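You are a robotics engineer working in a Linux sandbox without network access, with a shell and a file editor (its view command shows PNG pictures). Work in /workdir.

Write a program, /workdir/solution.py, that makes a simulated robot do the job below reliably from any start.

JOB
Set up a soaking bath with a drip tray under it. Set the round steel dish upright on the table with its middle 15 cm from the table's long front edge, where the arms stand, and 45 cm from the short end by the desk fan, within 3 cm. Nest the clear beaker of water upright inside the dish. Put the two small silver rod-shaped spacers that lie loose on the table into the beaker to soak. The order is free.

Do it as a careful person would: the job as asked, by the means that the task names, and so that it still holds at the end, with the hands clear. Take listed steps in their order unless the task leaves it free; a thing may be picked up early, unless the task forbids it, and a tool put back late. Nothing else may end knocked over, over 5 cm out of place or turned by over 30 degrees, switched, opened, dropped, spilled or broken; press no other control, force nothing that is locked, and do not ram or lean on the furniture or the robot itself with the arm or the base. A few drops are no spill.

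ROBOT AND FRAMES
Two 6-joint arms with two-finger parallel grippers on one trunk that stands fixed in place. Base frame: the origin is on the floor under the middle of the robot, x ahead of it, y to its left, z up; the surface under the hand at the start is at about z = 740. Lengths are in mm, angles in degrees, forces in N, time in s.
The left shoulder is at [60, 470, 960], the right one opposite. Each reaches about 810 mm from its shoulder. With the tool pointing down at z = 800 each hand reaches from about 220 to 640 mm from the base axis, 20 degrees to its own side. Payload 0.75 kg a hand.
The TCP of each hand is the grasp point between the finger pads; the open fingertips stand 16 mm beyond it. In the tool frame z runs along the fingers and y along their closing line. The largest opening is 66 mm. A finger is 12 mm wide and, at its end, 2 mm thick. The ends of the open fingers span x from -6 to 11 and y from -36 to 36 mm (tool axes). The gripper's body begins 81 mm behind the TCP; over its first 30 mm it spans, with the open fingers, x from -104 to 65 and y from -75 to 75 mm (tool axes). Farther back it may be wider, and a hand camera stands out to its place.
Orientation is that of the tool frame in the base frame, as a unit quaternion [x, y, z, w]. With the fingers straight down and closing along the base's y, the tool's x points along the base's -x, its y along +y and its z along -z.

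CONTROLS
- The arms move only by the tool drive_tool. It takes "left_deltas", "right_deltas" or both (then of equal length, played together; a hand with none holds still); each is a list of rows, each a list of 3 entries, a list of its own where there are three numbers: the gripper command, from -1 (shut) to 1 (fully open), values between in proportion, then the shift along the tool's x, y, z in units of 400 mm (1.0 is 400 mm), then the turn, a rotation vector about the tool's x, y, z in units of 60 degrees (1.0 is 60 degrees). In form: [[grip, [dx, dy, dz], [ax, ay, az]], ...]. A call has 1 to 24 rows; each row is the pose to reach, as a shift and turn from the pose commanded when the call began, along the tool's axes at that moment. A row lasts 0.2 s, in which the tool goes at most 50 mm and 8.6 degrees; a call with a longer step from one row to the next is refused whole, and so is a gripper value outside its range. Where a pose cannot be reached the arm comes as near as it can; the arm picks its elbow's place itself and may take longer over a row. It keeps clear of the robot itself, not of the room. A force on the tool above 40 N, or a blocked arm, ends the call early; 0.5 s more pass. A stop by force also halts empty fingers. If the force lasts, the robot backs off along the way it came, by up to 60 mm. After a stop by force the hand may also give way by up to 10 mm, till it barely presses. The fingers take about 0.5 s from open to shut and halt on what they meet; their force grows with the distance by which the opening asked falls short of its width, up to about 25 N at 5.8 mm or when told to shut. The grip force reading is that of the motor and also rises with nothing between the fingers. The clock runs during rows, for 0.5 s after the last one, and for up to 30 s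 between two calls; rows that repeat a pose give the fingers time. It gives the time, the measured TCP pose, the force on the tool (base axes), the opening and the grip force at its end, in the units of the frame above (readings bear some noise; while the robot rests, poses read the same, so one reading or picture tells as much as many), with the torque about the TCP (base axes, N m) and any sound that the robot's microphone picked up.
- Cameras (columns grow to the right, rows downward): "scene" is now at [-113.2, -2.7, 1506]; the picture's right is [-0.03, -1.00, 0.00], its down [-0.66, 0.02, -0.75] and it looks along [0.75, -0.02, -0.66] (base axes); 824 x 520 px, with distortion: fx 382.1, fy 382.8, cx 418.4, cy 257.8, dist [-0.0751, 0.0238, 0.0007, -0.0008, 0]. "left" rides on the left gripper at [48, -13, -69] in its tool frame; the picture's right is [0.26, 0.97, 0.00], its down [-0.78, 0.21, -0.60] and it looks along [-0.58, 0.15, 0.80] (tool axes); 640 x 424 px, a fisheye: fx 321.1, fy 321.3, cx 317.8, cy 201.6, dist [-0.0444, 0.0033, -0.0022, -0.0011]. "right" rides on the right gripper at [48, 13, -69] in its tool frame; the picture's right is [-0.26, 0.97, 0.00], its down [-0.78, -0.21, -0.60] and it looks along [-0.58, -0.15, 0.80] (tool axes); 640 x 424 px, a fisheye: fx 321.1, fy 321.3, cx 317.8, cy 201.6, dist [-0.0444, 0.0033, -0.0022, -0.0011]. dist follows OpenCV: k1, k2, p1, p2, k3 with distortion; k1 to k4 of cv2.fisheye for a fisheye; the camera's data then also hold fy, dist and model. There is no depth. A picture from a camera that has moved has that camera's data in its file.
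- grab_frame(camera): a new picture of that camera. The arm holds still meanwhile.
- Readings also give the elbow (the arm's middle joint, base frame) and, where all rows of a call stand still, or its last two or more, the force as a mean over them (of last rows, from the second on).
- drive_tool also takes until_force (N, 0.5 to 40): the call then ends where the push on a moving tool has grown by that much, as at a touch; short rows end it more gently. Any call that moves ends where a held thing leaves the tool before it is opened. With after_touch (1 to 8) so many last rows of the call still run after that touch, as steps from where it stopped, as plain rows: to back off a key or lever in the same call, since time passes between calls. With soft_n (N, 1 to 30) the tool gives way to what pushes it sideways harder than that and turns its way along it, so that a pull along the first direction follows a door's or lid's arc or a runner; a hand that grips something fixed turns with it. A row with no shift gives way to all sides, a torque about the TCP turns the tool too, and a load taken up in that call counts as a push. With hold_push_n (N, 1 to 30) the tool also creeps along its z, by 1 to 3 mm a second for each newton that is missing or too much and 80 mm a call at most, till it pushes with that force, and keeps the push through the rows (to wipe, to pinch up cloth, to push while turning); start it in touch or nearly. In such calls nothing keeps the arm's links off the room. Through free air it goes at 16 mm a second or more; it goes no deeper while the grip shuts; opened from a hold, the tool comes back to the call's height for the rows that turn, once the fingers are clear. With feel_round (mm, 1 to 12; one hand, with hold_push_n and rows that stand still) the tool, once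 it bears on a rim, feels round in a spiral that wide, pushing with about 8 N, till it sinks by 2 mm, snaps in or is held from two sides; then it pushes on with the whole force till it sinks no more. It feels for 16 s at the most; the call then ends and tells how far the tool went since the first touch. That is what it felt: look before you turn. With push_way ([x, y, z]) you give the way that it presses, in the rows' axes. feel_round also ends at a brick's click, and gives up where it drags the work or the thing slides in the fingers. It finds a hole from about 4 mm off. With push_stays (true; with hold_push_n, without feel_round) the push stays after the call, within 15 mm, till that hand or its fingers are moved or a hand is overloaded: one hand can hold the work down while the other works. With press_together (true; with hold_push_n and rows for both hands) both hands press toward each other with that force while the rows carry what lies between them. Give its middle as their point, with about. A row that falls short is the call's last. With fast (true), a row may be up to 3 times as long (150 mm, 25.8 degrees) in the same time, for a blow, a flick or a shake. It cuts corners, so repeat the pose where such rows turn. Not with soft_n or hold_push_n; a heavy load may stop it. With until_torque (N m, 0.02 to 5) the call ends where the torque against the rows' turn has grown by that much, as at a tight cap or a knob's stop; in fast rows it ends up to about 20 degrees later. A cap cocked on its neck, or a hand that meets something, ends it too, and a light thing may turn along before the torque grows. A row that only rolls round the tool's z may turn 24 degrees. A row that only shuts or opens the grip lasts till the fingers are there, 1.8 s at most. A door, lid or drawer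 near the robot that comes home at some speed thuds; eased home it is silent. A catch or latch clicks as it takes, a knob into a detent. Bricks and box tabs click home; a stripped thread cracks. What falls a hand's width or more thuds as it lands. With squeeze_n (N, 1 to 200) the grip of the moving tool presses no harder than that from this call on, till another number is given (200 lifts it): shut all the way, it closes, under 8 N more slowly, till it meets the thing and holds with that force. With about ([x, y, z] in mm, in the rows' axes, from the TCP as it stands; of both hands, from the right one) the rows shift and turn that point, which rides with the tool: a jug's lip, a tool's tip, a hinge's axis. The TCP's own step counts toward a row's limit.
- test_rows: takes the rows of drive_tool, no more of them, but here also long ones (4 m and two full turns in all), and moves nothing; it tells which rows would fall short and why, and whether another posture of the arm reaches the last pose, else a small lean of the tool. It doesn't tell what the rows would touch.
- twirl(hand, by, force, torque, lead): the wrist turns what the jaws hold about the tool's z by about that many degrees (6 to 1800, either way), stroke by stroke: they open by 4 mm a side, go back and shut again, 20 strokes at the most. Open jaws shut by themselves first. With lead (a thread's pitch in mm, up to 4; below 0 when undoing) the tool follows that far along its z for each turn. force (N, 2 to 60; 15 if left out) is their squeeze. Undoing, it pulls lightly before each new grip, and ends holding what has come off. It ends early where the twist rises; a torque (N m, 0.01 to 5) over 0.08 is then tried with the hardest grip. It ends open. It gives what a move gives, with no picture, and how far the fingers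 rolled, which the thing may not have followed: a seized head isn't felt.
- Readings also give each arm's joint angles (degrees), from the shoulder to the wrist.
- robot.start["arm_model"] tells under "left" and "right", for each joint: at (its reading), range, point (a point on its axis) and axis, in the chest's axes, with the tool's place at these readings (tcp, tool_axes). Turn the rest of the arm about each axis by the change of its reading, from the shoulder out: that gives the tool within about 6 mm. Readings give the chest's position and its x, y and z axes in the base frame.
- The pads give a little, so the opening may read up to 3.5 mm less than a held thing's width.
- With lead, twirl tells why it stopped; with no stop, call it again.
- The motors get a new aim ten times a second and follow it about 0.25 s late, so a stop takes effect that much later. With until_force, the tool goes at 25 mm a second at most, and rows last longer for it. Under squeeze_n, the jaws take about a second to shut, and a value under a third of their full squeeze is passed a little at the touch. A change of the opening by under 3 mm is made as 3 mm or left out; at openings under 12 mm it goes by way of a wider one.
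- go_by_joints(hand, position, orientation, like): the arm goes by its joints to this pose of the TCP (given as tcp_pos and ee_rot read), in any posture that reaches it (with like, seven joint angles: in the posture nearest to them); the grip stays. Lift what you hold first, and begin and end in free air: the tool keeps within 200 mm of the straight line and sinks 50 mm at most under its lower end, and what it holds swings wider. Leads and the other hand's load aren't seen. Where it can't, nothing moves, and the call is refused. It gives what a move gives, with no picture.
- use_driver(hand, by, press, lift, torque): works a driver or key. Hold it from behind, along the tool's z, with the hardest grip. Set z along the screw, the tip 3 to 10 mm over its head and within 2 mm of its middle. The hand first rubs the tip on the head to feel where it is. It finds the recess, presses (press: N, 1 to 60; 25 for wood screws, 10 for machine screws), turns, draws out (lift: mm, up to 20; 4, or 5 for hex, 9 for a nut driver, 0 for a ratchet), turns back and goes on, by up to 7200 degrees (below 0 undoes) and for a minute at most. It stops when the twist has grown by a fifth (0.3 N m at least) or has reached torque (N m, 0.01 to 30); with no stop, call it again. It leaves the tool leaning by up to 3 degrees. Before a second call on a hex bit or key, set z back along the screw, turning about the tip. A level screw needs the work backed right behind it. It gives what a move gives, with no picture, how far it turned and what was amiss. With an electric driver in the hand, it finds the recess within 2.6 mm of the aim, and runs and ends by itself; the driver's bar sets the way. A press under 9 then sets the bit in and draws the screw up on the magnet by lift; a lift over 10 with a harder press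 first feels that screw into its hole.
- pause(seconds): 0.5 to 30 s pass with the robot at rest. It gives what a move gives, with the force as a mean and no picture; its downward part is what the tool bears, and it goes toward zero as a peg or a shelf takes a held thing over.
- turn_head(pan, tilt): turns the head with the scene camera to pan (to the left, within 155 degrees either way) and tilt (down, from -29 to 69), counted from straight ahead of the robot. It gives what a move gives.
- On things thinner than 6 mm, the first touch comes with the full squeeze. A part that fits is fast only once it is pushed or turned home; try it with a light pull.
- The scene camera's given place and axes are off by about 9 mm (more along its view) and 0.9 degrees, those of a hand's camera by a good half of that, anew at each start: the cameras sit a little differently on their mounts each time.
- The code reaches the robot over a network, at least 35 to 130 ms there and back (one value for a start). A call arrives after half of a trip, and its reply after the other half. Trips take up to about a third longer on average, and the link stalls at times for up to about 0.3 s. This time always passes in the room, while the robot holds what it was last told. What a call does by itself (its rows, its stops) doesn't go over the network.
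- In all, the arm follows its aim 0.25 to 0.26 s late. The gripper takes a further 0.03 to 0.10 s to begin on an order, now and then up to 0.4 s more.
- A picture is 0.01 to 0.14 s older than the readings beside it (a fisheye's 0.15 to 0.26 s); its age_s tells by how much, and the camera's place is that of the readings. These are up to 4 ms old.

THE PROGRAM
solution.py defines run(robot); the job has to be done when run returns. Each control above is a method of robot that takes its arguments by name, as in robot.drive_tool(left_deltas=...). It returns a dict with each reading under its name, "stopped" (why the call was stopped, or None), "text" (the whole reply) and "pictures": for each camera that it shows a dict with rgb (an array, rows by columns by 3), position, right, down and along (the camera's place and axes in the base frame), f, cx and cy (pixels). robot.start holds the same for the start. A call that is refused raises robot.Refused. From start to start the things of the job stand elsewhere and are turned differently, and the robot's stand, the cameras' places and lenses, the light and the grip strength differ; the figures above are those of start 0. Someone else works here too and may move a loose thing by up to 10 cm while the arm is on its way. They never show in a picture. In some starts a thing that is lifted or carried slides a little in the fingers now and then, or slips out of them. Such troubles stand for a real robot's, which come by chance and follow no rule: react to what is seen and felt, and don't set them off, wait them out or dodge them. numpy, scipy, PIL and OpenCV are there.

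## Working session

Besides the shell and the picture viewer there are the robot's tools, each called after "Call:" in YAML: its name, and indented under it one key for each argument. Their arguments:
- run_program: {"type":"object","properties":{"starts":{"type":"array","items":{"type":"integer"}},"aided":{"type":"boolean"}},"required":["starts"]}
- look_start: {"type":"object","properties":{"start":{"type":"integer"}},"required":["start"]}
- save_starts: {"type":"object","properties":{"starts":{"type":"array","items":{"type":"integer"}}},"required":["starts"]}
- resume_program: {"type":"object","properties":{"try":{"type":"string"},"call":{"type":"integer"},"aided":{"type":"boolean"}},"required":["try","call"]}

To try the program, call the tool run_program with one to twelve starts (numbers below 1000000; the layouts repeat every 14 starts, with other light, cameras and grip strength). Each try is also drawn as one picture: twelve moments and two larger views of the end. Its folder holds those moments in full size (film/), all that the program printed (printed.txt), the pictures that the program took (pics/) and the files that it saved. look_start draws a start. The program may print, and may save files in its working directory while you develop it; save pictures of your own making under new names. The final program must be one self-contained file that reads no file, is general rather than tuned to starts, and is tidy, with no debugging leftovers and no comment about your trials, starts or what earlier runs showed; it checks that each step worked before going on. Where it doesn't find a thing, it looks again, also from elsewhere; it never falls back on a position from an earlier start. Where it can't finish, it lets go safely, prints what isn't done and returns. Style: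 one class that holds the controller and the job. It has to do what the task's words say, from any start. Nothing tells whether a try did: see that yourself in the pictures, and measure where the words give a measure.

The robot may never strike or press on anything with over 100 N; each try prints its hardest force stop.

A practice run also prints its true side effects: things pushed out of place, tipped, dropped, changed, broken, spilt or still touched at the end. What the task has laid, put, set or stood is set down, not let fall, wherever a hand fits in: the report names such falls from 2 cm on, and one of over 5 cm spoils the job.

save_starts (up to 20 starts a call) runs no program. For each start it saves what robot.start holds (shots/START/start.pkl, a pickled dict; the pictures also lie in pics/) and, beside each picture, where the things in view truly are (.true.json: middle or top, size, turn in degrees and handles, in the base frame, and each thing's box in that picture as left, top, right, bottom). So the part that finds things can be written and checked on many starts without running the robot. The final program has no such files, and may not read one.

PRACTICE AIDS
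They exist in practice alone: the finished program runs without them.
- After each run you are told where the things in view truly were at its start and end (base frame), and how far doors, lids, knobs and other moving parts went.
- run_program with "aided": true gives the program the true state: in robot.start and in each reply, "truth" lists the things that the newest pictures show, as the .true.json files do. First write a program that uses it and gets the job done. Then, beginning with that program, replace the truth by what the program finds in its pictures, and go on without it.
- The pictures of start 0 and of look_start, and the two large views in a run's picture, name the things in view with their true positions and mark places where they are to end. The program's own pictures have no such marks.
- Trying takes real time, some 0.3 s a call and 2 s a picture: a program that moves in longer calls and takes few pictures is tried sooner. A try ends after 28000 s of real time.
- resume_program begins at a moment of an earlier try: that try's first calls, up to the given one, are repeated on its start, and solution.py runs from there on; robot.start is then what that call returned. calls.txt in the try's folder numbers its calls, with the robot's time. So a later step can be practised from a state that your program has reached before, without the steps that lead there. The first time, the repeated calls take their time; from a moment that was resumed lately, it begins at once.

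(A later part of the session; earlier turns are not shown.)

Call:
run_program:
  starts: [124,125,126,127,128,129,130,131,132,133,134,135]

```text
start 124: the program ran to its end; ended at 260 s after 166 calls; force stops 0; side effects: none; picture: runs/023_start124/film.png
truly, at the start (base frame, mm): steel parts dish middle [341.0, 222.0, 761.0], turned -92.0 degrees; table front strip top [335.0, -170.0, 740.0], turned -90.0 degrees; lab beaker middle [398.0, -319.0, 787.0], turned 157.0 degrees; 20 mm steel spacer middle [386.0, -140.0, 743.0], turned -82.0 degrees; soldering iron middle [581.0, 50.0, 778.0], turned -90.0 degrees; kitchen scale tare button middle [475.0, 245.0, 759.0], slid to -0.0 (shut 0.0, open 2.0); sponge middle [530.0, 155.0, 756.0]; soldering iron cord middle [542.0, -13.0, 748.0]; soldering iron rest middle [568.0, 50.0, 761.0], turned -90.0 degrees; green practice board middle [510.0, -120.0, 744.0], turned -84.0 degrees; kitchen scale middle [561.0, 300.0, 749.0], turned -90.0 degrees; cell tester button middle [506.0, -250.0, 763.0], slid to -0.0 (shut 0.0, open 2.0); soldering station switch middle [698.0, -37.0, 807.0], slid to 0.0 (shut 0.0, open 14.0)
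truly, at the end (base frame, mm): steel parts dish middle [356.0, -27.0, 761.0], turned -99.0 degrees; table front strip top [335.0, -170.0, 740.0], turned -90.0 degrees; lab beaker middle [352.0, -28.0, 801.0], turned 162.0 degrees; kitchen scale tare button middle [475.0, 245.0, 759.0], slid to -0.0 (shut 0.0, open 2.0); green rechargeable cell middle [483.0, -355.0, 747.0], turned -95.0 degrees; cell tester button middle [506.0, -250.0, 763.0], slid to -0.0 (shut 0.0, open 2.0); blue memory card middle [490.0, -440.0, 741.0], turned -98.0 degrees; blue rechargeable cell middle [525.0, -358.0, 747.0], turned -91.0 degrees; orange cell tester middle [535.0, -250.0, 754.0], turned -90.0 degrees; kitchen scale middle [561.0, 300.0, 749.0], turned -90.0 degrees; orange rechargeable cell middle [559.0, -361.0, 747.0], turned -87.0 degrees; sponge middle [530.0, 155.0, 756.0]; black memory card middle [550.0, -440.0, 741.0], turned -84.0 degrees; green practice board middle [510.0, -120.0, 744.0], turned -84.0 degrees; purple rechargeable cell middle [601.0, -364.0, 747.0], turned -83.0 degrees; desk fan vanes middle [542.0, 638.0, 885.0], turned to 0.0 degrees (shut 0.0, open 180.0)
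truly, parts that move: kitchen scale tare button slides from 0 (shut) to 2 (open) mm: -0 at the start, -0 to -0 on the way, -0 at the end; cell tester button slides from 0 (shut) to 2 (open) mm: -0 at the start, -0 to -0 on the way, -0 at the end; soldering station switch slides from 0 (shut) to 14 (open) mm: 0 at the start, 0 to 0 on the way, 0 at the end; desk fan vanes turns from 0 (shut) to 180 (open) degrees: 0 at the start, 0 to 0 on the way, 0 at the end; soldering heat dial turns from 0 (shut) to 200 (open) degrees: 0 at the start, 0 to 0 on the way, 0 at the end; card writer button slides from 0 (shut) to 2 (open) mm: -0 at the start, -0 to -0 on the way, -0 at the end; battery pack switch slides from 0 (shut) to 14 (open) mm: 0 at the start, 0 to 0 on the way, 0 at the end; cell charger lid turns from 0 (shut) to 110 (open) degrees: -0 at the start, -0 to -0 on the way, -0 at the end
Mishap: the dish is no longer seen where it was.
Done: both spacers in the beaker.
Done: the hands clear.
Done: the dish at its place with the beaker in it.

start 125: the program ran to its end; ended at 300 s after 186 calls; force stops 0; side effects: none; picture: runs/023_start125/film.png
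truly, at the start (base frame, mm): steel parts dish middle [338.0, 89.0, 761.0], turned 83.0 degrees; table front strip top [335.0, -170.0, 740.0], turned -90.0 degrees; lab beaker middle [286.0, -257.0, 787.0], turned 0.0 degrees; 20 mm steel spacer middle [432.0, -224.0, 743.0], turned 88.0 degrees; 20 mm steel spacer middle [455.0, -86.0, 743.0], turned -146.0 degrees; soldering iron middle [581.0, 50.0, 778.0], turned -90.0 degrees; soldering iron cord middle [542.0, -13.0, 748.0]; sponge middle [530.0, 155.0, 756.0]; soldering iron rest middle [568.0, 50.0, 761.0], turned -90.0 degrees; green practice board middle [510.0, -120.0, 744.0], turned -84.0 degrees; kitchen scale tare button middle [475.0, 245.0, 759.0], slid to -0.0 (shut 0.0, open 2.0); cell tester button middle [506.0, -250.0, 763.0], slid to -0.0 (shut 0.0, open 2.0); soldering station switch middle [698.0, -37.0, 807.0], slid to 0.0 (shut 0.0, open 14.0); soldering heat dial middle [704.0, -97.0, 814.0], turned to 0.0 degrees (shut 0.0, open 200.0); orange cell tester middle [535.0, -250.0, 754.0], turned -90.0 degrees; green rechargeable cell middle [483.0, -355.0, 747.0], turned -95.0 degrees
truly, at the end (base frame, mm): steel parts dish middle [355.0, -36.0, 761.0], turned 82.0 degrees; table front strip top [335.0, -170.0, 740.0], turned -90.0 degrees; lab beaker middle [352.0, -32.0, 801.0], turned 10.0 degrees; kitchen scale tare button middle [475.0, 245.0, 759.0], slid to -0.0 (shut 0.0, open 2.0); green rechargeable cell middle [483.0, -355.0, 747.0], turned -95.0 degrees; cell tester button middle [506.0, -250.0, 763.0], slid to -0.0 (shut 0.0, open 2.0); blue memory card middle [490.0, -440.0, 741.0], turned -98.0 degrees; blue rechargeable cell middle [525.0, -358.0, 747.0], turned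 -91.0 degrees; orange cell tester middle [535.0, -250.0, 754.0], turned -90.0 degrees; kitchen scale middle [561.0, 300.0, 749.0], turned -90.0 degrees; orange rechargeable cell middle [559.0, -361.0, 747.0], turned -87.0 degrees; sponge middle [530.0, 155.0, 756.0]; black memory card middle [550.0, -440.0, 741.0], turned -84.0 degrees; green practice board middle [510.0, -120.0, 744.0], turned -84.0 degrees; purple rechargeable cell middle [601.0, -364.0, 747.0], turned -83.0 degrees; desk fan vanes middle [542.0, 638.0, 885.0], turned to 0.0 degrees (shut 0.0, open 180.0)
truly, parts that move: kitchen scale tare button slides from 0 (shut) to 2 (open) mm: -0 at the start, -0 to -0 on the way, -0 at the end; cell tester button slides from 0 (shut) to 2 (open) mm: -0 at the start, -0 to -0 on the way, -0 at the end; soldering station switch slides from 0 (shut) to 14 (open) mm: 0 at the start, 0 to 0 on the way, 0 at the end; soldering heat dial turns from 0 (shut) to 200 (open) degrees: 0 at the start, 0 to 0 on the way, 0 at the end; desk fan vanes turns from 0 (shut) to 180 (open) degrees: 0 at the start, 0 to 0 on the way, 0 at the end; card writer button slides from 0 (shut) to 2 (open) mm: -0 at the start, -0 to -0 on the way, -0 at the end; cell charger lid turns from 0 (shut) to 110 (open) degrees: -0 at the start, -0 to -0 on the way, -0 at the end
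Mishap: the spacer is not held as it should be.
Done: both spacers in the beaker.
Done: the hands clear.
Done: the dish at its place with the beaker in it.

start 126: the program ran to its end; ended at 299 s after 190 calls; force stops 0; side effects: none; picture: runs/023_start126/film.png
truly, at the start (base frame, mm): steel parts dish middle [437.0, 204.0, 761.0], turned -9.0 degrees; table front strip top [435.0, -170.0, 740.0], turned -90.0 degrees; lab beaker middle [437.0, -202.0, 787.0], turned -122.0 degrees; 20 mm steel spacer middle [515.0, -264.0, 743.0], turned -10.0 degrees; 20 mm steel spacer middle [512.0, -139.0, 743.0], turned 180.0 degrees; kitchen scale tare button middle [575.0, 245.0, 759.0], slid to -0.0 (shut 0.0, open 2.0); sponge middle [630.0, 155.0, 756.0]; soldering iron middle [681.0, 50.0, 778.0], turned -90.0 degrees; soldering iron cord middle [642.0, -13.0, 748.0]; soldering iron rest middle [668.0, 50.0, 761.0], turned -90.0 degrees; cell tester button middle [606.0, -250.0, 763.0], slid to -0.0 (shut 0.0, open 2.0); green practice board middle [610.0, -120.0, 744.0], turned -84.0 degrees
truly, at the end (base frame, mm): steel parts dish middle [451.0, -45.0, 761.0], turned -15.0 degrees; table front strip top [435.0, -170.0, 740.0], turned -90.0 degrees; lab beaker middle [455.0, -42.0, 801.0], turned -119.0 degrees; kitchen scale tare button middle [575.0, 245.0, 759.0], slid to -0.0 (shut 0.0, open 2.0); green rechargeable cell middle [583.0, -355.0, 747.0], turned -95.0 degrees; cell tester button middle [606.0, -250.0, 763.0], slid to -0.0 (shut 0.0, open 2.0); blue memory card middle [590.0, -440.0, 741.0], turned -98.0 degrees
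truly, parts that move: kitchen scale tare button slides from 0 (shut) to 2 (open) mm: -0 at the start, -0 to -0 on the way, -0 at the end; cell tester button slides from 0 (shut) to 2 (open) mm: -0 at the start, -0 to -0 on the way, -0 at the end; desk fan vanes turns from 0 (shut) to 180 (open) degrees: 0 at the start, 0 to 0 on the way, 0 at the end; desk fan speed dial turns from 0 (shut) to 120 (open) degrees: 0 at the start, 0 to 0 on the way, 0 at the end; soldering heat dial turns from 0 (shut) to 200 (open) degrees: 0 at the start, 0 to 0 on the way, 0 at the end; soldering station switch slides from 0 (shut) to 14 (open) mm: 0 at the start, 0 to 0 on the way, 0 at the end; card writer button slides from 0 (shut) to 2 (open) mm: -0 at the start, -0 to -0 on the way, -0 at the end; battery pack switch slides from 0 (shut) to 14 (open) mm: 0 at the start, 0 to 0 on the way, 0 at the end
Mishap: the dish is no longer seen where it was.
Done: both spacers in the beaker.
Done: the hands clear.
Done: the dish at its place with the beaker in it.

start 127: the program ran to its end; ended at 261 s after 168 calls; force stops 0; side effects: none; picture: runs/023_start127/film.png
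truly, at the start (base frame, mm): steel parts dish middle [390.0, 187.0, 761.0], turned 2.0 degrees; table front strip top [385.0, -170.0, 740.0], turned -90.0 degrees; lab beaker middle [356.0, -259.0, 787.0], turned 121.0 degrees; 20 mm steel spacer middle [492.0, -279.0, 743.0], turned 148.0 degrees; 20 mm steel spacer middle [466.0, -138.0, 743.0], turned 175.0 degrees; cell tester button middle [556.0, -250.0, 763.0], slid to -0.0 (shut 0.0, open 2.0); green rechargeable cell middle [533.0, -355.0, 747.0], turned -95.0 degrees; kitchen scale tare button middle [525.0, 245.0, 759.0], slid to -0.0 (shut 0.0, open 2.0); orange cell tester middle [585.0, -250.0, 754.0], turned -90.0 degrees; soldering iron middle [631.0, 50.0, 778.0], turned -90.0 degrees; sponge middle [580.0, 155.0, 756.0]; blue rechargeable cell middle [575.0, -358.0, 747.0], turned -91.0 degrees; green practice board middle [560.0, -120.0, 744.0], turned -84.0 degrees; soldering iron cord middle [592.0, -13.0, 748.0]; blue memory card middle [540.0, -440.0, 741.0], turned -98.0 degrees; orange rechargeable cell middle [609.0, -361.0, 747.0], turned -87.0 degrees
truly, at the end (base frame, mm): steel parts dish middle [400.0, -38.0, 761.0], turned -18.0 degrees; table front strip top [385.0, -170.0, 740.0], turned -90.0 degrees; lab beaker middle [399.0, -37.0, 801.0], turned 121.0 degrees; kitchen scale tare button middle [525.0, 245.0, 759.0], slid to -0.0 (shut 0.0, open 2.0); green rechargeable cell middle [533.0, -355.0, 747.0], turned -95.0 degrees; cell tester button middle [556.0, -250.0, 763.0], slid to -0.0 (shut 0.0, open 2.0); blue memory card middle [540.0, -440.0, 741.0], turned -98.0 degrees; blue rechargeable cell middle [575.0, -358.0, 747.0], turned -91.0 degrees; orange cell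 tester middle [585.0, -250.0, 754.0], turned -90.0 degrees; kitchen scale middle [611.0, 300.0, 749.0], turned -90.0 degrees; orange rechargeable cell middle [609.0, -361.0, 747.0], turned -87.0 degrees; sponge middle [580.0, 155.0, 756.0]
truly, parts that move: cell tester button slides from 0 (shut) to 2 (open) mm: -0 at the start, -0 to -0 on the way, -0 at the end; kitchen scale tare button slides from 0 (shut) to 2 (open) mm: -0 at the start, -0 to -0 on the way, -0 at the end; desk fan vanes turns from 0 (shut) to 180 (open) degrees: 0 at the start, 0 to 0 on the way, 0 at the end; soldering heat dial turns from 0 (shut) to 200 (open) degrees: 0 at the start, 0 to 0 on the way, 0 at the end; soldering station switch slides from 0 (shut) to 14 (open) mm: 0 at the start, 0 to 0 on the way, 0 at the end; card writer button slides from 0 (shut) to 2 (open) mm: -0 at the start, -0 to -0 on the way, -0 at the end; desk fan speed dial turns from 0 (shut) to 120 (open) degrees: 0 at the start, 0 to 0 on the way, 0 at the end
Mishap: the dish is no longer seen where it was.
Done: both spacers in the beaker.
Done: the hands clear.
Done: the dish at its place with the beaker in it.

start 128: the program ran to its end; ended at 295 s after 184 calls; force stops 0; side effects: none; picture: runs/023_start128/film.png
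truly, at the start (base frame, mm): steel parts dish middle [350.0, 150.0, 761.0], turned -90.0 degrees; table front strip top [335.0, -170.0, 740.0], turned -90.0 degrees; lab beaker middle [381.0, -277.0, 787.0], turned -110.0 degrees; 20 mm steel spacer middle [309.0, -211.0, 743.0], turned -92.0 degrees; 20 mm steel spacer middle [353.0, -127.0, 743.0], turned 74.0 degrees; soldering iron middle [581.0, 50.0, 778.0], turned -90.0 degrees; soldering iron cord middle [542.0, -13.0, 748.0]; sponge middle [530.0, 155.0, 756.0]; soldering iron rest middle [568.0, 50.0, 761.0], turned -90.0 degrees; green practice board middle [510.0, -120.0, 744.0], turned -84.0 degrees; kitchen scale tare button middle [475.0, 245.0, 759.0], slid to -0.0 (shut 0.0, open 2.0); soldering station switch middle [698.0, -37.0, 807.0], slid to 0.0 (shut 0.0, open 14.0); cell tester button middle [506.0, -250.0, 763.0], slid to -0.0 (shut 0.0, open 2.0); soldering heat dial middle [704.0, -97.0, 814.0], turned to 0.0 degrees (shut 0.0, open 200.0); kitchen scale middle [561.0, 300.0, 749.0], turned -90.0 degrees; orange cell tester middle [535.0, -250.0, 754.0], turned -90.0 degrees
truly, at the end (base frame, mm): steel parts dish middle [355.0, -38.0, 761.0], turned -98.0 degrees; table front strip top [335.0, -170.0, 740.0], turned -90.0 degrees; lab beaker middle [354.0, -34.0, 801.0], turned -111.0 degrees; kitchen scale tare button middle [475.0, 245.0, 759.0], slid to -0.0 (shut 0.0, open 2.0); green rechargeable cell middle [483.0, -355.0, 747.0], turned -95.0 degrees; cell tester button middle [506.0, -250.0, 763.0], slid to -0.0 (shut 0.0, open 2.0); blue memory card middle [490.0, -440.0, 741.0], turned -98.0 degrees; blue rechargeable cell middle [525.0, -358.0, 747.0], turned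 -91.0 degrees; orange cell tester middle [535.0, -250.0, 754.0], turned -90.0 degrees; kitchen scale middle [561.0, 300.0, 749.0], turned -90.0 degrees; orange rechargeable cell middle [559.0, -361.0, 747.0], turned -87.0 degrees; black memory card middle [550.0, -440.0, 741.0], turned -84.0 degrees; sponge middle [530.0, 155.0, 756.0]; green practice board middle [510.0, -120.0, 744.0], turned -84.0 degrees; purple rechargeable cell middle [601.0, -364.0, 747.0], turned -83.0 degrees; desk fan vanes middle [542.0, 638.0, 885.0], turned to 0.0 degrees (shut 0.0, open 180.0)
truly, parts that move: kitchen scale tare button slides from 0 (shut) to 2 (open) mm: -0 at the start, -0 to -0 on the way, -0 at the end; soldering station switch slides from 0 (shut) to 14 (open) mm: 0 at the start, 0 to 0 on the way, 0 at the end; cell tester button slides from 0 (shut) to 2 (open) mm: -0 at the start, -0 to -0 on the way, -0 at the end; soldering heat dial turns from 0 (shut) to 200 (open) degrees: 0 at the start, 0 to 0 on the way, 0 at the end; desk fan vanes turns from 0 (shut) to 180 (open) degrees: 0 at the start, 0 to 0 on the way, 0 at the end; card writer button slides from 0 (shut) to 2 (open) mm: -0 at the start, -0 to -0 on the way, -0 at the end; battery pack switch slides from 0 (shut) to 14 (open) mm: 0 at the start, 0 to 0 on the way, 0 at the end
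Done: both spacers in the beaker.
Done: the hands clear.
Done: the dish at its place with the beaker in it.

start 129: the program ran to its end; ended at 300 s after 182 calls; force stops 0; side effects: none; picture: runs/023_start129/film.png
truly, at the start (base frame, mm): steel parts dish middle [435.0, 147.0, 761.0], turned -178.0 degrees; table front strip top [435.0, -170.0, 740.0], turned -90.0 degrees; lab beaker middle [412.0, -278.0, 787.0], turned 105.0 degrees; 20 mm steel spacer middle [476.0, -257.0, 743.0], turned -92.0 degrees; 20 mm steel spacer middle [506.0, -154.0, 743.0], turned 153.0 degrees; cell tester button middle [606.0, -250.0, 763.0], slid to -0.0 (shut 0.0, open 2.0); soldering iron middle [681.0, 50.0, 778.0], turned -90.0 degrees; green rechargeable cell middle [583.0, -355.0, 747.0], turned -95.0 degrees; kitchen scale tare button middle [575.0, 245.0, 759.0], slid to -0.0 (shut 0.0, open 2.0); sponge middle [630.0, 155.0, 756.0]; soldering iron cord middle [642.0, -13.0, 748.0]; orange cell tester middle [635.0, -250.0, 754.0], turned -90.0 degrees; green practice board middle [610.0, -120.0, 744.0], turned -84.0 degrees; soldering iron rest middle [668.0, 50.0, 761.0], turned -90.0 degrees; blue rechargeable cell middle [625.0, -358.0, 747.0], turned -91.0 degrees; blue memory card middle [590.0, -440.0, 741.0], turned -98.0 degrees
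truly, at the end (base frame, mm): steel parts dish middle [448.0, -42.0, 761.0], turned -180.0 degrees; table front strip top [435.0, -170.0, 740.0], turned -90.0 degrees; lab beaker middle [449.0, -42.0, 801.0], turned 124.0 degrees; kitchen scale tare button middle [575.0, 245.0, 759.0], slid to -0.0 (shut 0.0, open 2.0); green rechargeable cell middle [583.0, -355.0, 747.0], turned -95.0 degrees; cell tester button middle [606.0, -250.0, 763.0], slid to -0.0 (shut 0.0, open 2.0); blue memory card middle [590.0, -440.0, 741.0], turned -98.0 degrees
truly, parts that move: cell tester button slides from 0 (shut) to 2 (open) mm: -0 at the start, -0 to -0 on the way, -0 at the end; kitchen scale tare button slides from 0 (shut) to 2 (open) mm: -0 at the start, -0 to -0 on the way, -0 at the end; desk fan vanes turns from 0 (shut) to 180 (open) degrees: 0 at the start, 0 to 0 on the way, 0 at the end; soldering heat dial turns from 0 (shut) to 200 (open) degrees: 0 at the start, 0 to 0 on the way, 0 at the end; soldering station switch slides from 0 (shut) to 14 (open) mm: 0 at the start, 0 to 0 on the way, 0 at the end; card writer button slides from 0 (shut) to 2 (open) mm: -0 at the start, -0 to -0 on the way, -0 at the end; battery pack switch slides from 0 (shut) to 14 (open) mm: 0 at the start, 0 to 0 on the way, 0 at the end
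Done: both spacers in the beaker.
Done: the hands clear.
Done: the dish at its place with the beaker in it.

start 130: the program ran to its end; ended at 290 s after 188 calls; force stops 0; side effects: none; picture: runs/023_start130/film.png
truly, at the start (base frame, mm): steel parts dish middle [351.0, 171.0, 761.0], turned -96.0 degrees; table front strip top [335.0, -120.0, 740.0], turned -90.0 degrees; lab beaker middle [317.0, -138.0, 787.0], turned -98.0 degrees; 20 mm steel spacer middle [446.0, -197.0, 743.0], turned 129.0 degrees; 20 mm steel spacer middle [403.0, -140.0, 743.0], turned -55.0 degrees; cell tester button middle [506.0, -200.0, 763.0], slid to -0.0 (shut 0.0, open 2.0); soldering iron middle [581.0, 100.0, 778.0], turned -90.0 degrees; sponge middle [530.0, 205.0, 756.0]; kitchen scale tare button middle [475.0, 295.0, 759.0], slid to -0.0 (shut 0.0, open 2.0); green rechargeable cell middle [483.0, -305.0, 747.0], turned -95.0 degrees; orange cell tester middle [535.0, -200.0, 754.0], turned -90.0 degrees; soldering iron cord middle [542.0, 37.0, 748.0]; blue rechargeable cell middle [525.0, -308.0, 747.0], turned -91.0 degrees; soldering iron rest middle [568.0, 100.0, 761.0], turned -90.0 degrees; green practice board middle [510.0, -70.0, 744.0], turned -84.0 degrees; orange rechargeable cell middle [559.0, -311.0, 747.0], turned -87.0 degrees
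truly, at the end (base frame, mm): steel parts dish middle [361.0, 27.0, 761.0], turned -96.0 degrees; table front strip top [335.0, -120.0, 740.0], turned -90.0 degrees; lab beaker middle [361.0, 32.0, 801.0], turned -91.0 degrees; kitchen scale tare button middle [475.0, 295.0, 759.0], slid to -0.0 (shut 0.0, open 2.0); green rechargeable cell middle [483.0, -305.0, 747.0], turned -95.0 degrees; blue memory card middle [490.0, -390.0, 741.0], turned -98.0 degrees; cell tester button middle [506.0, -200.0, 763.0], slid to -0.0 (shut 0.0, open 2.0); blue rechargeable cell middle [525.0, -308.0, 747.0], turned -91.0 degrees; sponge middle [530.0, 205.0, 756.0]; orange rechargeable cell middle [559.0, -311.0, 747.0], turned -87.0 degrees; orange cell tester middle [535.0, -200.0, 754.0], turned -90.0 degrees; black memory card middle [550.0, -390.0, 741.0], turned -84.0 degrees; kitchen scale middle [561.0, 350.0, 749.0], turned -90.0 degrees; purple rechargeable cell middle [601.0, -314.0, 747.0], turned -83.0 degrees; soldering iron middle [581.0, 100.0, 778.0], turned -90.0 degrees; green practice board middle [510.0, -70.0, 744.0], turned -84.0 degrees
truly, parts that move: cell tester button slides from 0 (shut) to 2 (open) mm: -0 at the start, -0 to -0 on the way, -0 at the end; kitchen scale tare button slides from 0 (shut) to 2 (open) mm: -0 at the start, -0 to -0 on the way, -0 at the end; desk fan vanes turns from 0 (shut) to 180 (open) degrees: 0 at the start, 0 to 0 on the way, 0 at the end; card writer button slides from 0 (shut) to 2 (open) mm: -0 at the start, -0 to -0 on the way, -0 at the end; soldering heat dial turns from 0 (shut) to 200 (open) degrees: 0 at the start, 0 to 0 on the way, 0 at the end; soldering station switch slides from 0 (shut) to 14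 (open) mm: 0 at the start, 0 to 0 on the way, 0 at the end
Done: both spacers in the beaker.
Done: the hands clear.
Done: the dish at its place with the beaker in it.

start 131: the program ran to its end; ended at 303 s after 184 calls; force stops 0; side effects: none; picture: runs/023_start131/film.png
truly, at the start (base frame, mm): steel parts dish middle [449.0, 69.0, 761.0], turned 167.0 degrees; table front strip top [435.0, -170.0, 740.0], turned -90.0 degrees; lab beaker middle [508.0, -238.0, 787.0], turned 165.0 degrees; 20 mm steel spacer middle [424.0, -248.0, 743.0], turned -22.0 degrees; 20 mm steel spacer middle [508.0, -168.0, 743.0], turned -53.0 degrees; cell tester button middle [606.0, -250.0, 763.0], slid to -0.0 (shut 0.0, open 2.0); green rechargeable cell middle [583.0, -355.0, 747.0], turned -95.0 degrees; orange cell tester middle [635.0, -250.0, 754.0], turned -90.0 degrees; soldering iron middle [681.0, 50.0, 778.0], turned -90.0 degrees; green practice board middle [610.0, -120.0, 744.0], turned -84.0 degrees; blue rechargeable cell middle [625.0, -358.0, 747.0], turned -91.0 degrees; kitchen scale tare button middle [575.0, 245.0, 759.0], slid to -0.0 (shut 0.0, open 2.0); soldering iron cord middle [642.0, -13.0, 748.0]; sponge middle [630.0, 155.0, 756.0]; blue memory card middle [590.0, -440.0, 741.0], turned -98.0 degrees; orange rechargeable cell middle [659.0, -361.0, 747.0], turned -87.0 degrees
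truly, at the end (base frame, mm): steel parts dish middle [452.0, -37.0, 761.0], turned 166.0 degrees; table front strip top [435.0, -170.0, 740.0], turned -90.0 degrees; lab beaker middle [450.0, -36.0, 801.0], turned 178.0 degrees; green rechargeable cell middle [583.0, -355.0, 747.0], turned -95.0 degrees; kitchen scale tare button middle [575.0, 245.0, 759.0], slid to -0.0 (shut 0.0, open 2.0); cell tester button middle [606.0, -250.0, 763.0], slid to -0.0 (shut 0.0, open 2.0); blue memory card middle [590.0, -440.0, 741.0], turned -98.0 degrees
truly, parts that move: cell tester button slides from 0 (shut) to 2 (open) mm: -0 at the start, -0 to -0 on the way, -0 at the end; kitchen scale tare button slides from 0 (shut) to 2 (open) mm: -0 at the start, -0 to -0 on the way, -0 at the end; desk fan vanes turns from 0 (shut) to 180 (open) degrees: 0 at the start, 0 to 0 on the way, 0 at the end; desk fan speed dial turns from 0 (shut) to 120 (open) degrees: 0 at the start, 0 to 0 on the way, 0 at the end; soldering station switch slides from 0 (shut) to 14 (open) mm: 0 at the start, 0 to 0 on the way, 0 at the end; soldering heat dial turns from 0 (shut) to 200 (open) degrees: 0 at the start, 0 to 0 on the way, 0 at the end; card writer button slides from 0 (shut) to 2 (open) mm: -0 at the start, -0 to -0 on the way, -0 at the end; battery pack switch slides from 0 (shut) to 14 (open) mm: 0 at the start, 0 to 0 on the way, 0 at the end
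Done: both spacers in the beaker.
Done: the hands clear.
Done: the dish at its place with the beaker in it.

start 132: the program ran to its end; ended at 259 s after 164 calls; force stops 0; side effects: none; picture: runs/023_start132/film.png
truly, at the start (base frame, mm): steel parts dish middle [381.0, 143.0, 761.0], turned -80.0 degrees; table front strip top [385.0, -170.0, 740.0], turned -90.0 degrees; lab beaker middle [293.0, -244.0, 787.0], turned 91.0 degrees; 20 mm steel spacer middle [362.0, -144.0, 743.0], turned -120.0 degrees; 20 mm steel spacer middle [486.0, -214.0, 743.0], turned 161.0 degrees; cell tester button middle [556.0, -250.0, 763.0], slid to -0.0 (shut 0.0, open 2.0); green rechargeable cell middle [533.0, -355.0, 747.0], turned -95.0 degrees; orange cell tester middle [585.0, -250.0, 754.0], turned -90.0 degrees; green practice board middle [560.0, -120.0, 744.0], turned -84.0 degrees; blue rechargeable cell middle [575.0, -358.0, 747.0], turned -91.0 degrees; soldering iron middle [631.0, 50.0, 778.0], turned -90.0 degrees; kitchen scale tare button middle [525.0, 245.0, 759.0], slid to -0.0 (shut 0.0, open 2.0); sponge middle [580.0, 155.0, 756.0]; soldering iron cord middle [592.0, -13.0, 748.0]; blue memory card middle [540.0, -440.0, 741.0], turned -98.0 degrees; orange rechargeable cell middle [609.0, -361.0, 747.0], turned -87.0 degrees
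truly, at the end (base frame, mm): steel parts dish middle [399.0, -31.0, 761.0], turned -87.0 degrees; table front strip top [385.0, -170.0, 740.0], turned -90.0 degrees; lab beaker middle [400.0, -32.0, 801.0], turned 88.0 degrees; kitchen scale tare button middle [525.0, 245.0, 759.0], slid to -0.0 (shut 0.0, open 2.0); green rechargeable cell middle [533.0, -355.0, 747.0], turned -95.0 degrees; cell tester button middle [556.0, -250.0, 763.0], slid to -0.0 (shut 0.0, open 2.0); blue memory card middle [540.0, -440.0, 741.0], turned -98.0 degrees; blue rechargeable cell middle [575.0, -358.0, 747.0], turned -91.0 degrees; orange cell tester middle [585.0, -250.0, 754.0], turned -90.0 degrees; orange rechargeable cell middle [609.0, -361.0, 747.0], turned -87.0 degrees; kitchen scale middle [611.0, 300.0, 749.0], turned -90.0 degrees; black memory card middle [600.0, -440.0, 741.0], turned -84.0 degrees; sponge middle [580.0, 155.0, 756.0]
truly, parts that move: cell tester button slides from 0 (shut) to 2 (open) mm: -0 at the start, -0 to -0 on the way, -0 at the end; kitchen scale tare button slides from 0 (shut) to 2 (open) mm: -0 at the start, -0 to -0 on the way, -0 at the end; desk fan vanes turns from 0 (shut) to 180 (open) degrees: 0 at the start, 0 to 0 on the way, 0 at the end; soldering heat dial turns from 0 (shut) to 200 (open) degrees: 0 at the start, 0 to 0 on the way, 0 at the end; soldering station switch slides from 0 (shut) to 14 (open) mm: 0 at the start, 0 to 0 on the way, 0 at the end; card writer button slides from 0 (shut) to 2 (open) mm: -0 at the start, -0 to -0 on the way, -0 at the end
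Mishap: the dish is no longer seen where it was.
Done: both spacers in the beaker.
Done: the hands clear.
Done: the dish at its place with the beaker in it.

start 133: the program ran to its end; ended at 286 s after 187 calls; force stops 0; side effects: none; picture: runs/023_start133/film.png
truly, at the start (base frame, mm): steel parts dish middle [400.0, 150.0, 761.0], turned -90.0 degrees; table front strip top [385.0, -170.0, 740.0], turned -90.0 degrees; lab beaker middle [306.0, -216.0, 787.0], turned 5.0 degrees; 20 mm steel spacer middle [394.0, -122.0, 743.0], turned -19.0 degrees; 20 mm steel spacer middle [489.0, -200.0, 743.0], turned 14.0 degrees; soldering iron middle [631.0, 50.0, 778.0], turned -90.0 degrees; sponge middle [580.0, 155.0, 756.0]; kitchen scale tare button middle [525.0, 245.0, 759.0], slid to -0.0 (shut 0.0, open 2.0); soldering iron cord middle [592.0, -13.0, 748.0]; soldering iron rest middle [618.0, 50.0, 761.0], turned -90.0 degrees; green practice board middle [560.0, -120.0, 744.0], turned -84.0 degrees; cell tester button middle [556.0, -250.0, 763.0], slid to -0.0 (shut 0.0, open 2.0); kitchen scale middle [611.0, 300.0, 749.0], turned -90.0 degrees
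truly, at the end (base frame, mm): steel parts dish middle [402.0, -38.0, 761.0], turned -94.0 degrees; table front strip top [385.0, -170.0, 740.0], turned -90.0 degrees; lab beaker middle [398.0, -33.0, 801.0], turned 14.0 degrees; kitchen scale tare button middle [525.0, 245.0, 759.0], slid to -0.0 (shut 0.0, open 2.0); green rechargeable cell middle [533.0, -355.0, 747.0], turned -95.0 degrees; cell tester button middle [556.0, -250.0, 763.0], slid to -0.0 (shut 0.0, open 2.0); blue memory card middle [540.0, -440.0, 741.0], turned -98.0 degrees; blue rechargeable cell middle [575.0, -358.0, 747.0], turned -91.0 degrees; orange cell tester middle [585.0, -250.0, 754.0], turned -90.0 degrees; orange rechargeable cell middle [609.0, -361.0, 747.0], turned -87.0 degrees; kitchen scale middle [611.0, 300.0, 749.0], turned -90.0 degrees; sponge middle [580.0, 155.0, 756.0]; black memory card middle [600.0, -440.0, 741.0], turned -84.0 degrees
truly, parts that move: kitchen scale tare button slides from 0 (shut) to 2 (open) mm: -0 at the start, -0 to -0 on the way, -0 at the end; cell tester button slides from 0 (shut) to 2 (open) mm: -0 at the start, -0 to -0 on the way, -0 at the end; desk fan vanes turns from 0 (shut) to 180 (open) degrees: 0 at the start, 0 to 0 on the way, 0 at the end; desk fan speed dial turns from 0 (shut) to 120 (open) degrees: 0 at the start, 0 to 0 on the way, 0 at the end; soldering heat dial turns from 0 (shut) to 200 (open) degrees: 0 at the start, 0 to 0 on the way, 0 at the end; soldering station switch slides from 0 (shut) to 14 (open) mm: 0 at the start, 0 to 0 on the way, 0 at the end; card writer button slides from 0 (shut) to 2 (open) mm: -0 at the start, -0 to -0 on the way, -0 at the end
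Done: both spacers in the beaker.
Done: the hands clear.
Done: the dish at its place with the beaker in it.

start 134: the program ran to its end; ended at 515 s after 290 calls; force stops 0; side effects: none; picture: runs/023_start134/film.png
truly, at the start (base frame, mm): steel parts dish middle [408.0, 158.0, 761.0], turned 87.0 degrees; table front strip top [385.0, -220.0, 740.0], turned -90.0 degrees; lab beaker middle [420.0, -333.0, 787.0], turned -56.0 degrees; 20 mm steel spacer middle [375.0, -185.0, 743.0], turned -129.0 degrees; 20 mm steel spacer middle [440.0, -217.0, 743.0], turned 50.0 degrees; cell tester button middle [556.0, -300.0, 763.0], slid to -0.0 (shut 0.0, open 2.0); green rechargeable cell middle [533.0, -405.0, 747.0], turned -95.0 degrees; kitchen scale tare button middle [525.0, 195.0, 759.0], slid to -0.0 (shut 0.0, open 2.0); orange cell tester middle [585.0, -300.0, 754.0], turned -90.0 degrees; soldering iron middle [631.0, 0.0, 778.0], turned -90.0 degrees; blue rechargeable cell middle [575.0, -408.0, 747.0], turned -91.0 degrees; sponge middle [580.0, 105.0, 756.0]; green practice board middle [560.0, -170.0, 744.0], turned -84.0 degrees; blue memory card middle [540.0, -490.0, 741.0], turned -98.0 degrees; soldering iron cord middle [592.0, -63.0, 748.0]; orange rechargeable cell middle [609.0, -411.0, 747.0], turned -87.0 degrees
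truly, at the end (base frame, mm): steel parts dish middle [402.0, -96.0, 761.0], turned 83.0 degrees; table front strip top [385.0, -220.0, 740.0], turned -90.0 degrees; lab beaker middle [400.0, -93.0, 801.0], turned -64.0 degrees; kitchen scale tare button middle [525.0, 195.0, 759.0], slid to -0.0 (shut 0.0, open 2.0); green rechargeable cell middle [533.0, -405.0, 747.0], turned -95.0 degrees; cell tester button middle [556.0, -300.0, 763.0], slid to -0.0 (shut 0.0, open 2.0); blue rechargeable cell middle [575.0, -408.0, 747.0], turned -91.0 degrees; orange cell tester middle [585.0, -300.0, 754.0], turned -90.0 degrees; blue memory card middle [540.0, -490.0, 741.0], turned -98.0 degrees; green practice board middle [560.0, -170.0, 744.0], turned -84.0 degrees; desk fan vanes middle [592.0, 588.0, 885.0], turned to 0.0 degrees (shut 0.0, open 180.0); kitchen scale middle [611.0, 250.0, 749.0], turned -90.0 degrees; orange rechargeable cell middle [609.0, -411.0, 747.0], turned -87.0 degrees
truly, parts that move: cell tester button slides from 0 (shut) to 2 (open) mm: -0 at the start, -0 to -0 on the way, -0 at the end; kitchen scale tare button slides from 0 (shut) to 2 (open) mm: -0 at the start, -0 to -0 on the way, -0 at the end; desk fan vanes turns from 0 (shut) to 180 (open) degrees: 0 at the start, 0 to 0 on the way, 0 at the end; desk fan speed dial turns from 0 (shut) to 120 (open) degrees: 0 at the start, 0 to 0 on the way, 0 at the end; soldering station switch slides from 0 (shut) to 14 (open) mm: 0 at the start, 0 to 0 on the way, 0 at the end; soldering heat dial turns from 0 (shut) to 200 (open) degrees: 0 at the start, 0 to 0 on the way, 0 at the end; card writer button slides from 0 (shut) to 2 (open) mm: -0 at the start, -0 to -0 on the way, -0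 at the end; battery pack switch slides from 0 (shut) to 14 (open) mm: 0 at the start, 0 to 0 on the way, 0 at the end
Mishap: stopped in row 7 (right hand): the held thing left the tool; the commanded pose is now the measured one.
Done: both spacers in the beaker.
Done: the hands clear.
Done: the dish at its place with the beaker in it.

start 135: the program ran to its end; ended at 346 s after 213 calls; force stops 0; side effects: none; picture: runs/023_start135/film.png
truly, at the start (base frame, mm): steel parts dish middle [400.0, 150.0, 761.0], turned -90.0 degrees; table front strip top [385.0, -170.0, 740.0], turned -90.0 degrees; lab beaker middle [404.0, -186.0, 787.0], turned -138.0 degrees; 20 mm steel spacer middle [469.0, -310.0, 743.0], turned -160.0 degrees; 20 mm steel spacer middle [499.0, -123.0, 743.0], turned -128.0 degrees; cell tester button middle [556.0, -250.0, 763.0], slid to -0.0 (shut 0.0, open 2.0); orange cell tester middle [585.0, -250.0, 754.0], turned -90.0 degrees; green rechargeable cell middle [533.0, -355.0, 747.0], turned -95.0 degrees; green practice board middle [560.0, -120.0, 744.0], turned -84.0 degrees; blue rechargeable cell middle [575.0, -358.0, 747.0], turned -91.0 degrees; orange rechargeable cell middle [609.0, -361.0, 747.0], turned -87.0 degrees; blue memory card middle [540.0, -440.0, 741.0], turned -98.0 degrees; soldering iron cord middle [592.0, -13.0, 748.0]; purple rechargeable cell middle [651.0, -364.0, 747.0], turned -83.0 degrees; black memory card middle [600.0, -440.0, 741.0], turned -84.0 degrees; soldering iron middle [631.0, 50.0, 778.0], turned -90.0 degrees
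truly, at the end (base frame, mm): steel parts dish middle [394.0, -39.0, 761.0], turned -94.0 degrees; table front strip top [385.0, -170.0, 740.0], turned -90.0 degrees; lab beaker middle [396.0, -37.0, 801.0], turned -134.0 degrees; kitchen scale tare button middle [525.0, 245.0, 759.0], slid to -0.0 (shut 0.0, open 2.0); green rechargeable cell middle [533.0, -355.0, 747.0], turned -95.0 degrees; cell tester button middle [556.0, -250.0, 763.0], slid to -0.0 (shut 0.0, open 2.0); blue memory card middle [540.0, -440.0, 741.0], turned -98.0 degrees; blue rechargeable cell middle [575.0, -358.0, 747.0], turned -91.0 degrees; orange cell tester middle [585.0, -250.0, 754.0], turned -90.0 degrees; kitchen scale middle [611.0, 300.0, 749.0], turned -90.0 degrees; orange rechargeable cell middle [609.0, -361.0, 747.0], turned -87.0 degrees; sponge middle [580.0, 155.0, 756.0]; black memory card middle [600.0, -440.0, 741.0], turned -84.0 degrees
truly, parts that move: cell tester button slides from 0 (shut) to 2 (open) mm: -0 at the start, -0 to -0 on the way, -0 at the end; kitchen scale tare button slides from 0 (shut) to 2 (open) mm: -0 at the start, -0 to -0 on the way, -0 at the end; desk fan vanes turns from 0 (shut) to 180 (open) degrees: 0 at the start, 0 to 0 on the way, 0 at the end; soldering heat dial turns from 0 (shut) to 200 (open) degrees: 0 at the start, 0 to 0 on the way, 0 at the end; soldering station switch slides from 0 (shut) to 14 (open) mm: 0 at the start, 0 to 0 on the way, 0 at the end; card writer button slides from 0 (shut) to 2 (open) mm: -0 at the start, -0 to -0 on the way, -0 at the end; cell charger lid turns from 0 (shut) to 110 (open) degrees: -0 at the start, -0 to -0 on the way, -0 at the end
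Mishap: the spacer is not held as it should be.
Done: both spacers in the beaker.
Done: the hands clear.
Done: the dish at its place with the beaker in it.
```

```bash
cd /workdir && md5sum solution.py && ls runs | tail -30 && ls runs/023_start134 && ls runs/023_start134/pics | tail -20 && cat runs/023_start134/printed.txt && cat mont.py && cat inb.py
```

```text
67c36a3f0ad1fbd7f8a5b53875e02741  solution.py
018_start13
019_start10
019_start13
020_start112
020_start113
020_start114
020_start115
020_start116
020_start117
020_start118
020_start119
020_start120
020_start121
020_start122
020_start123
021_start10
021_start12
022_start9
023_start124
023_start125
023_start126
023_start127
023_start128
023_start129
023_start130
023_start131
023_start132
023_start133
023_start134
023_start135
calls.txt
film
film.png
pics
printed.txt
solution.py
302_right.json
302_right.png
304_right.json
304_right.png
306_right.json
306_right.png
308_right.json
308_right.png
311_right.json
311_right.png
313_right.json
313_right.png
316_left.json
316_left.png
319_right.json
319_right.png
321_right.json
321_right.png
324_left.json
324_left.png
Mishap: stopped in row 7 (right hand): the held thing left the tool; the commanded pose is now the measured one.
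Done: both spacers in the beaker.
Done: the hands clear.
Done: the dish at its place with the beaker in it.
from camlib import *
import sys
def mont(ims,cols=3,f=1.,out='v/a.png'):
    ims=list(ims)
    while len(ims)%cols: ims.append(ims[0]*0)
    im=np.vstack([np.hstack(ims[i:i+cols]) for i in range(0,len(ims),cols)])
    cv2.imwrite(out,cv2.resize(im,None,fx=f,fy=f,interpolation=cv2.INTER_AREA if f<1 else cv2.INTER_CUBIC))
if __name__=='__main__':
    L=pickle.load(open(sys.argv[1]+'/log.pkl','rb'))
    mont([L[int(i)]['pic']['rgb'][...,::-1] for i in sys.argv[3:]],3,float(sys.argv[2]))
from dv import *
ims=[]
for run in sorted(sum([glob.glob('runs/'+p) for p in sys.argv[1:]],[])):
    L=pickle.load(open(run+'/log.pkl','rb')); d=[d for d in L if d['cam']=='right' and d['tag']=='inspect'][-1]
    v=SimpleNamespace(**d); c=v.tcp+v.tool@BEAKER.sight; c=at_height(c,762)
    ims.append(sample(v,v.rgb,grid(c[:2]-45,c[:2]+45,762,.5)[:180,:180])[::-1,::-1,::-1].copy()); cv2.putText(ims[-1],run[14:],(2,12),0,.45,(0,0,255),1)
mont(ims,6,1)
```

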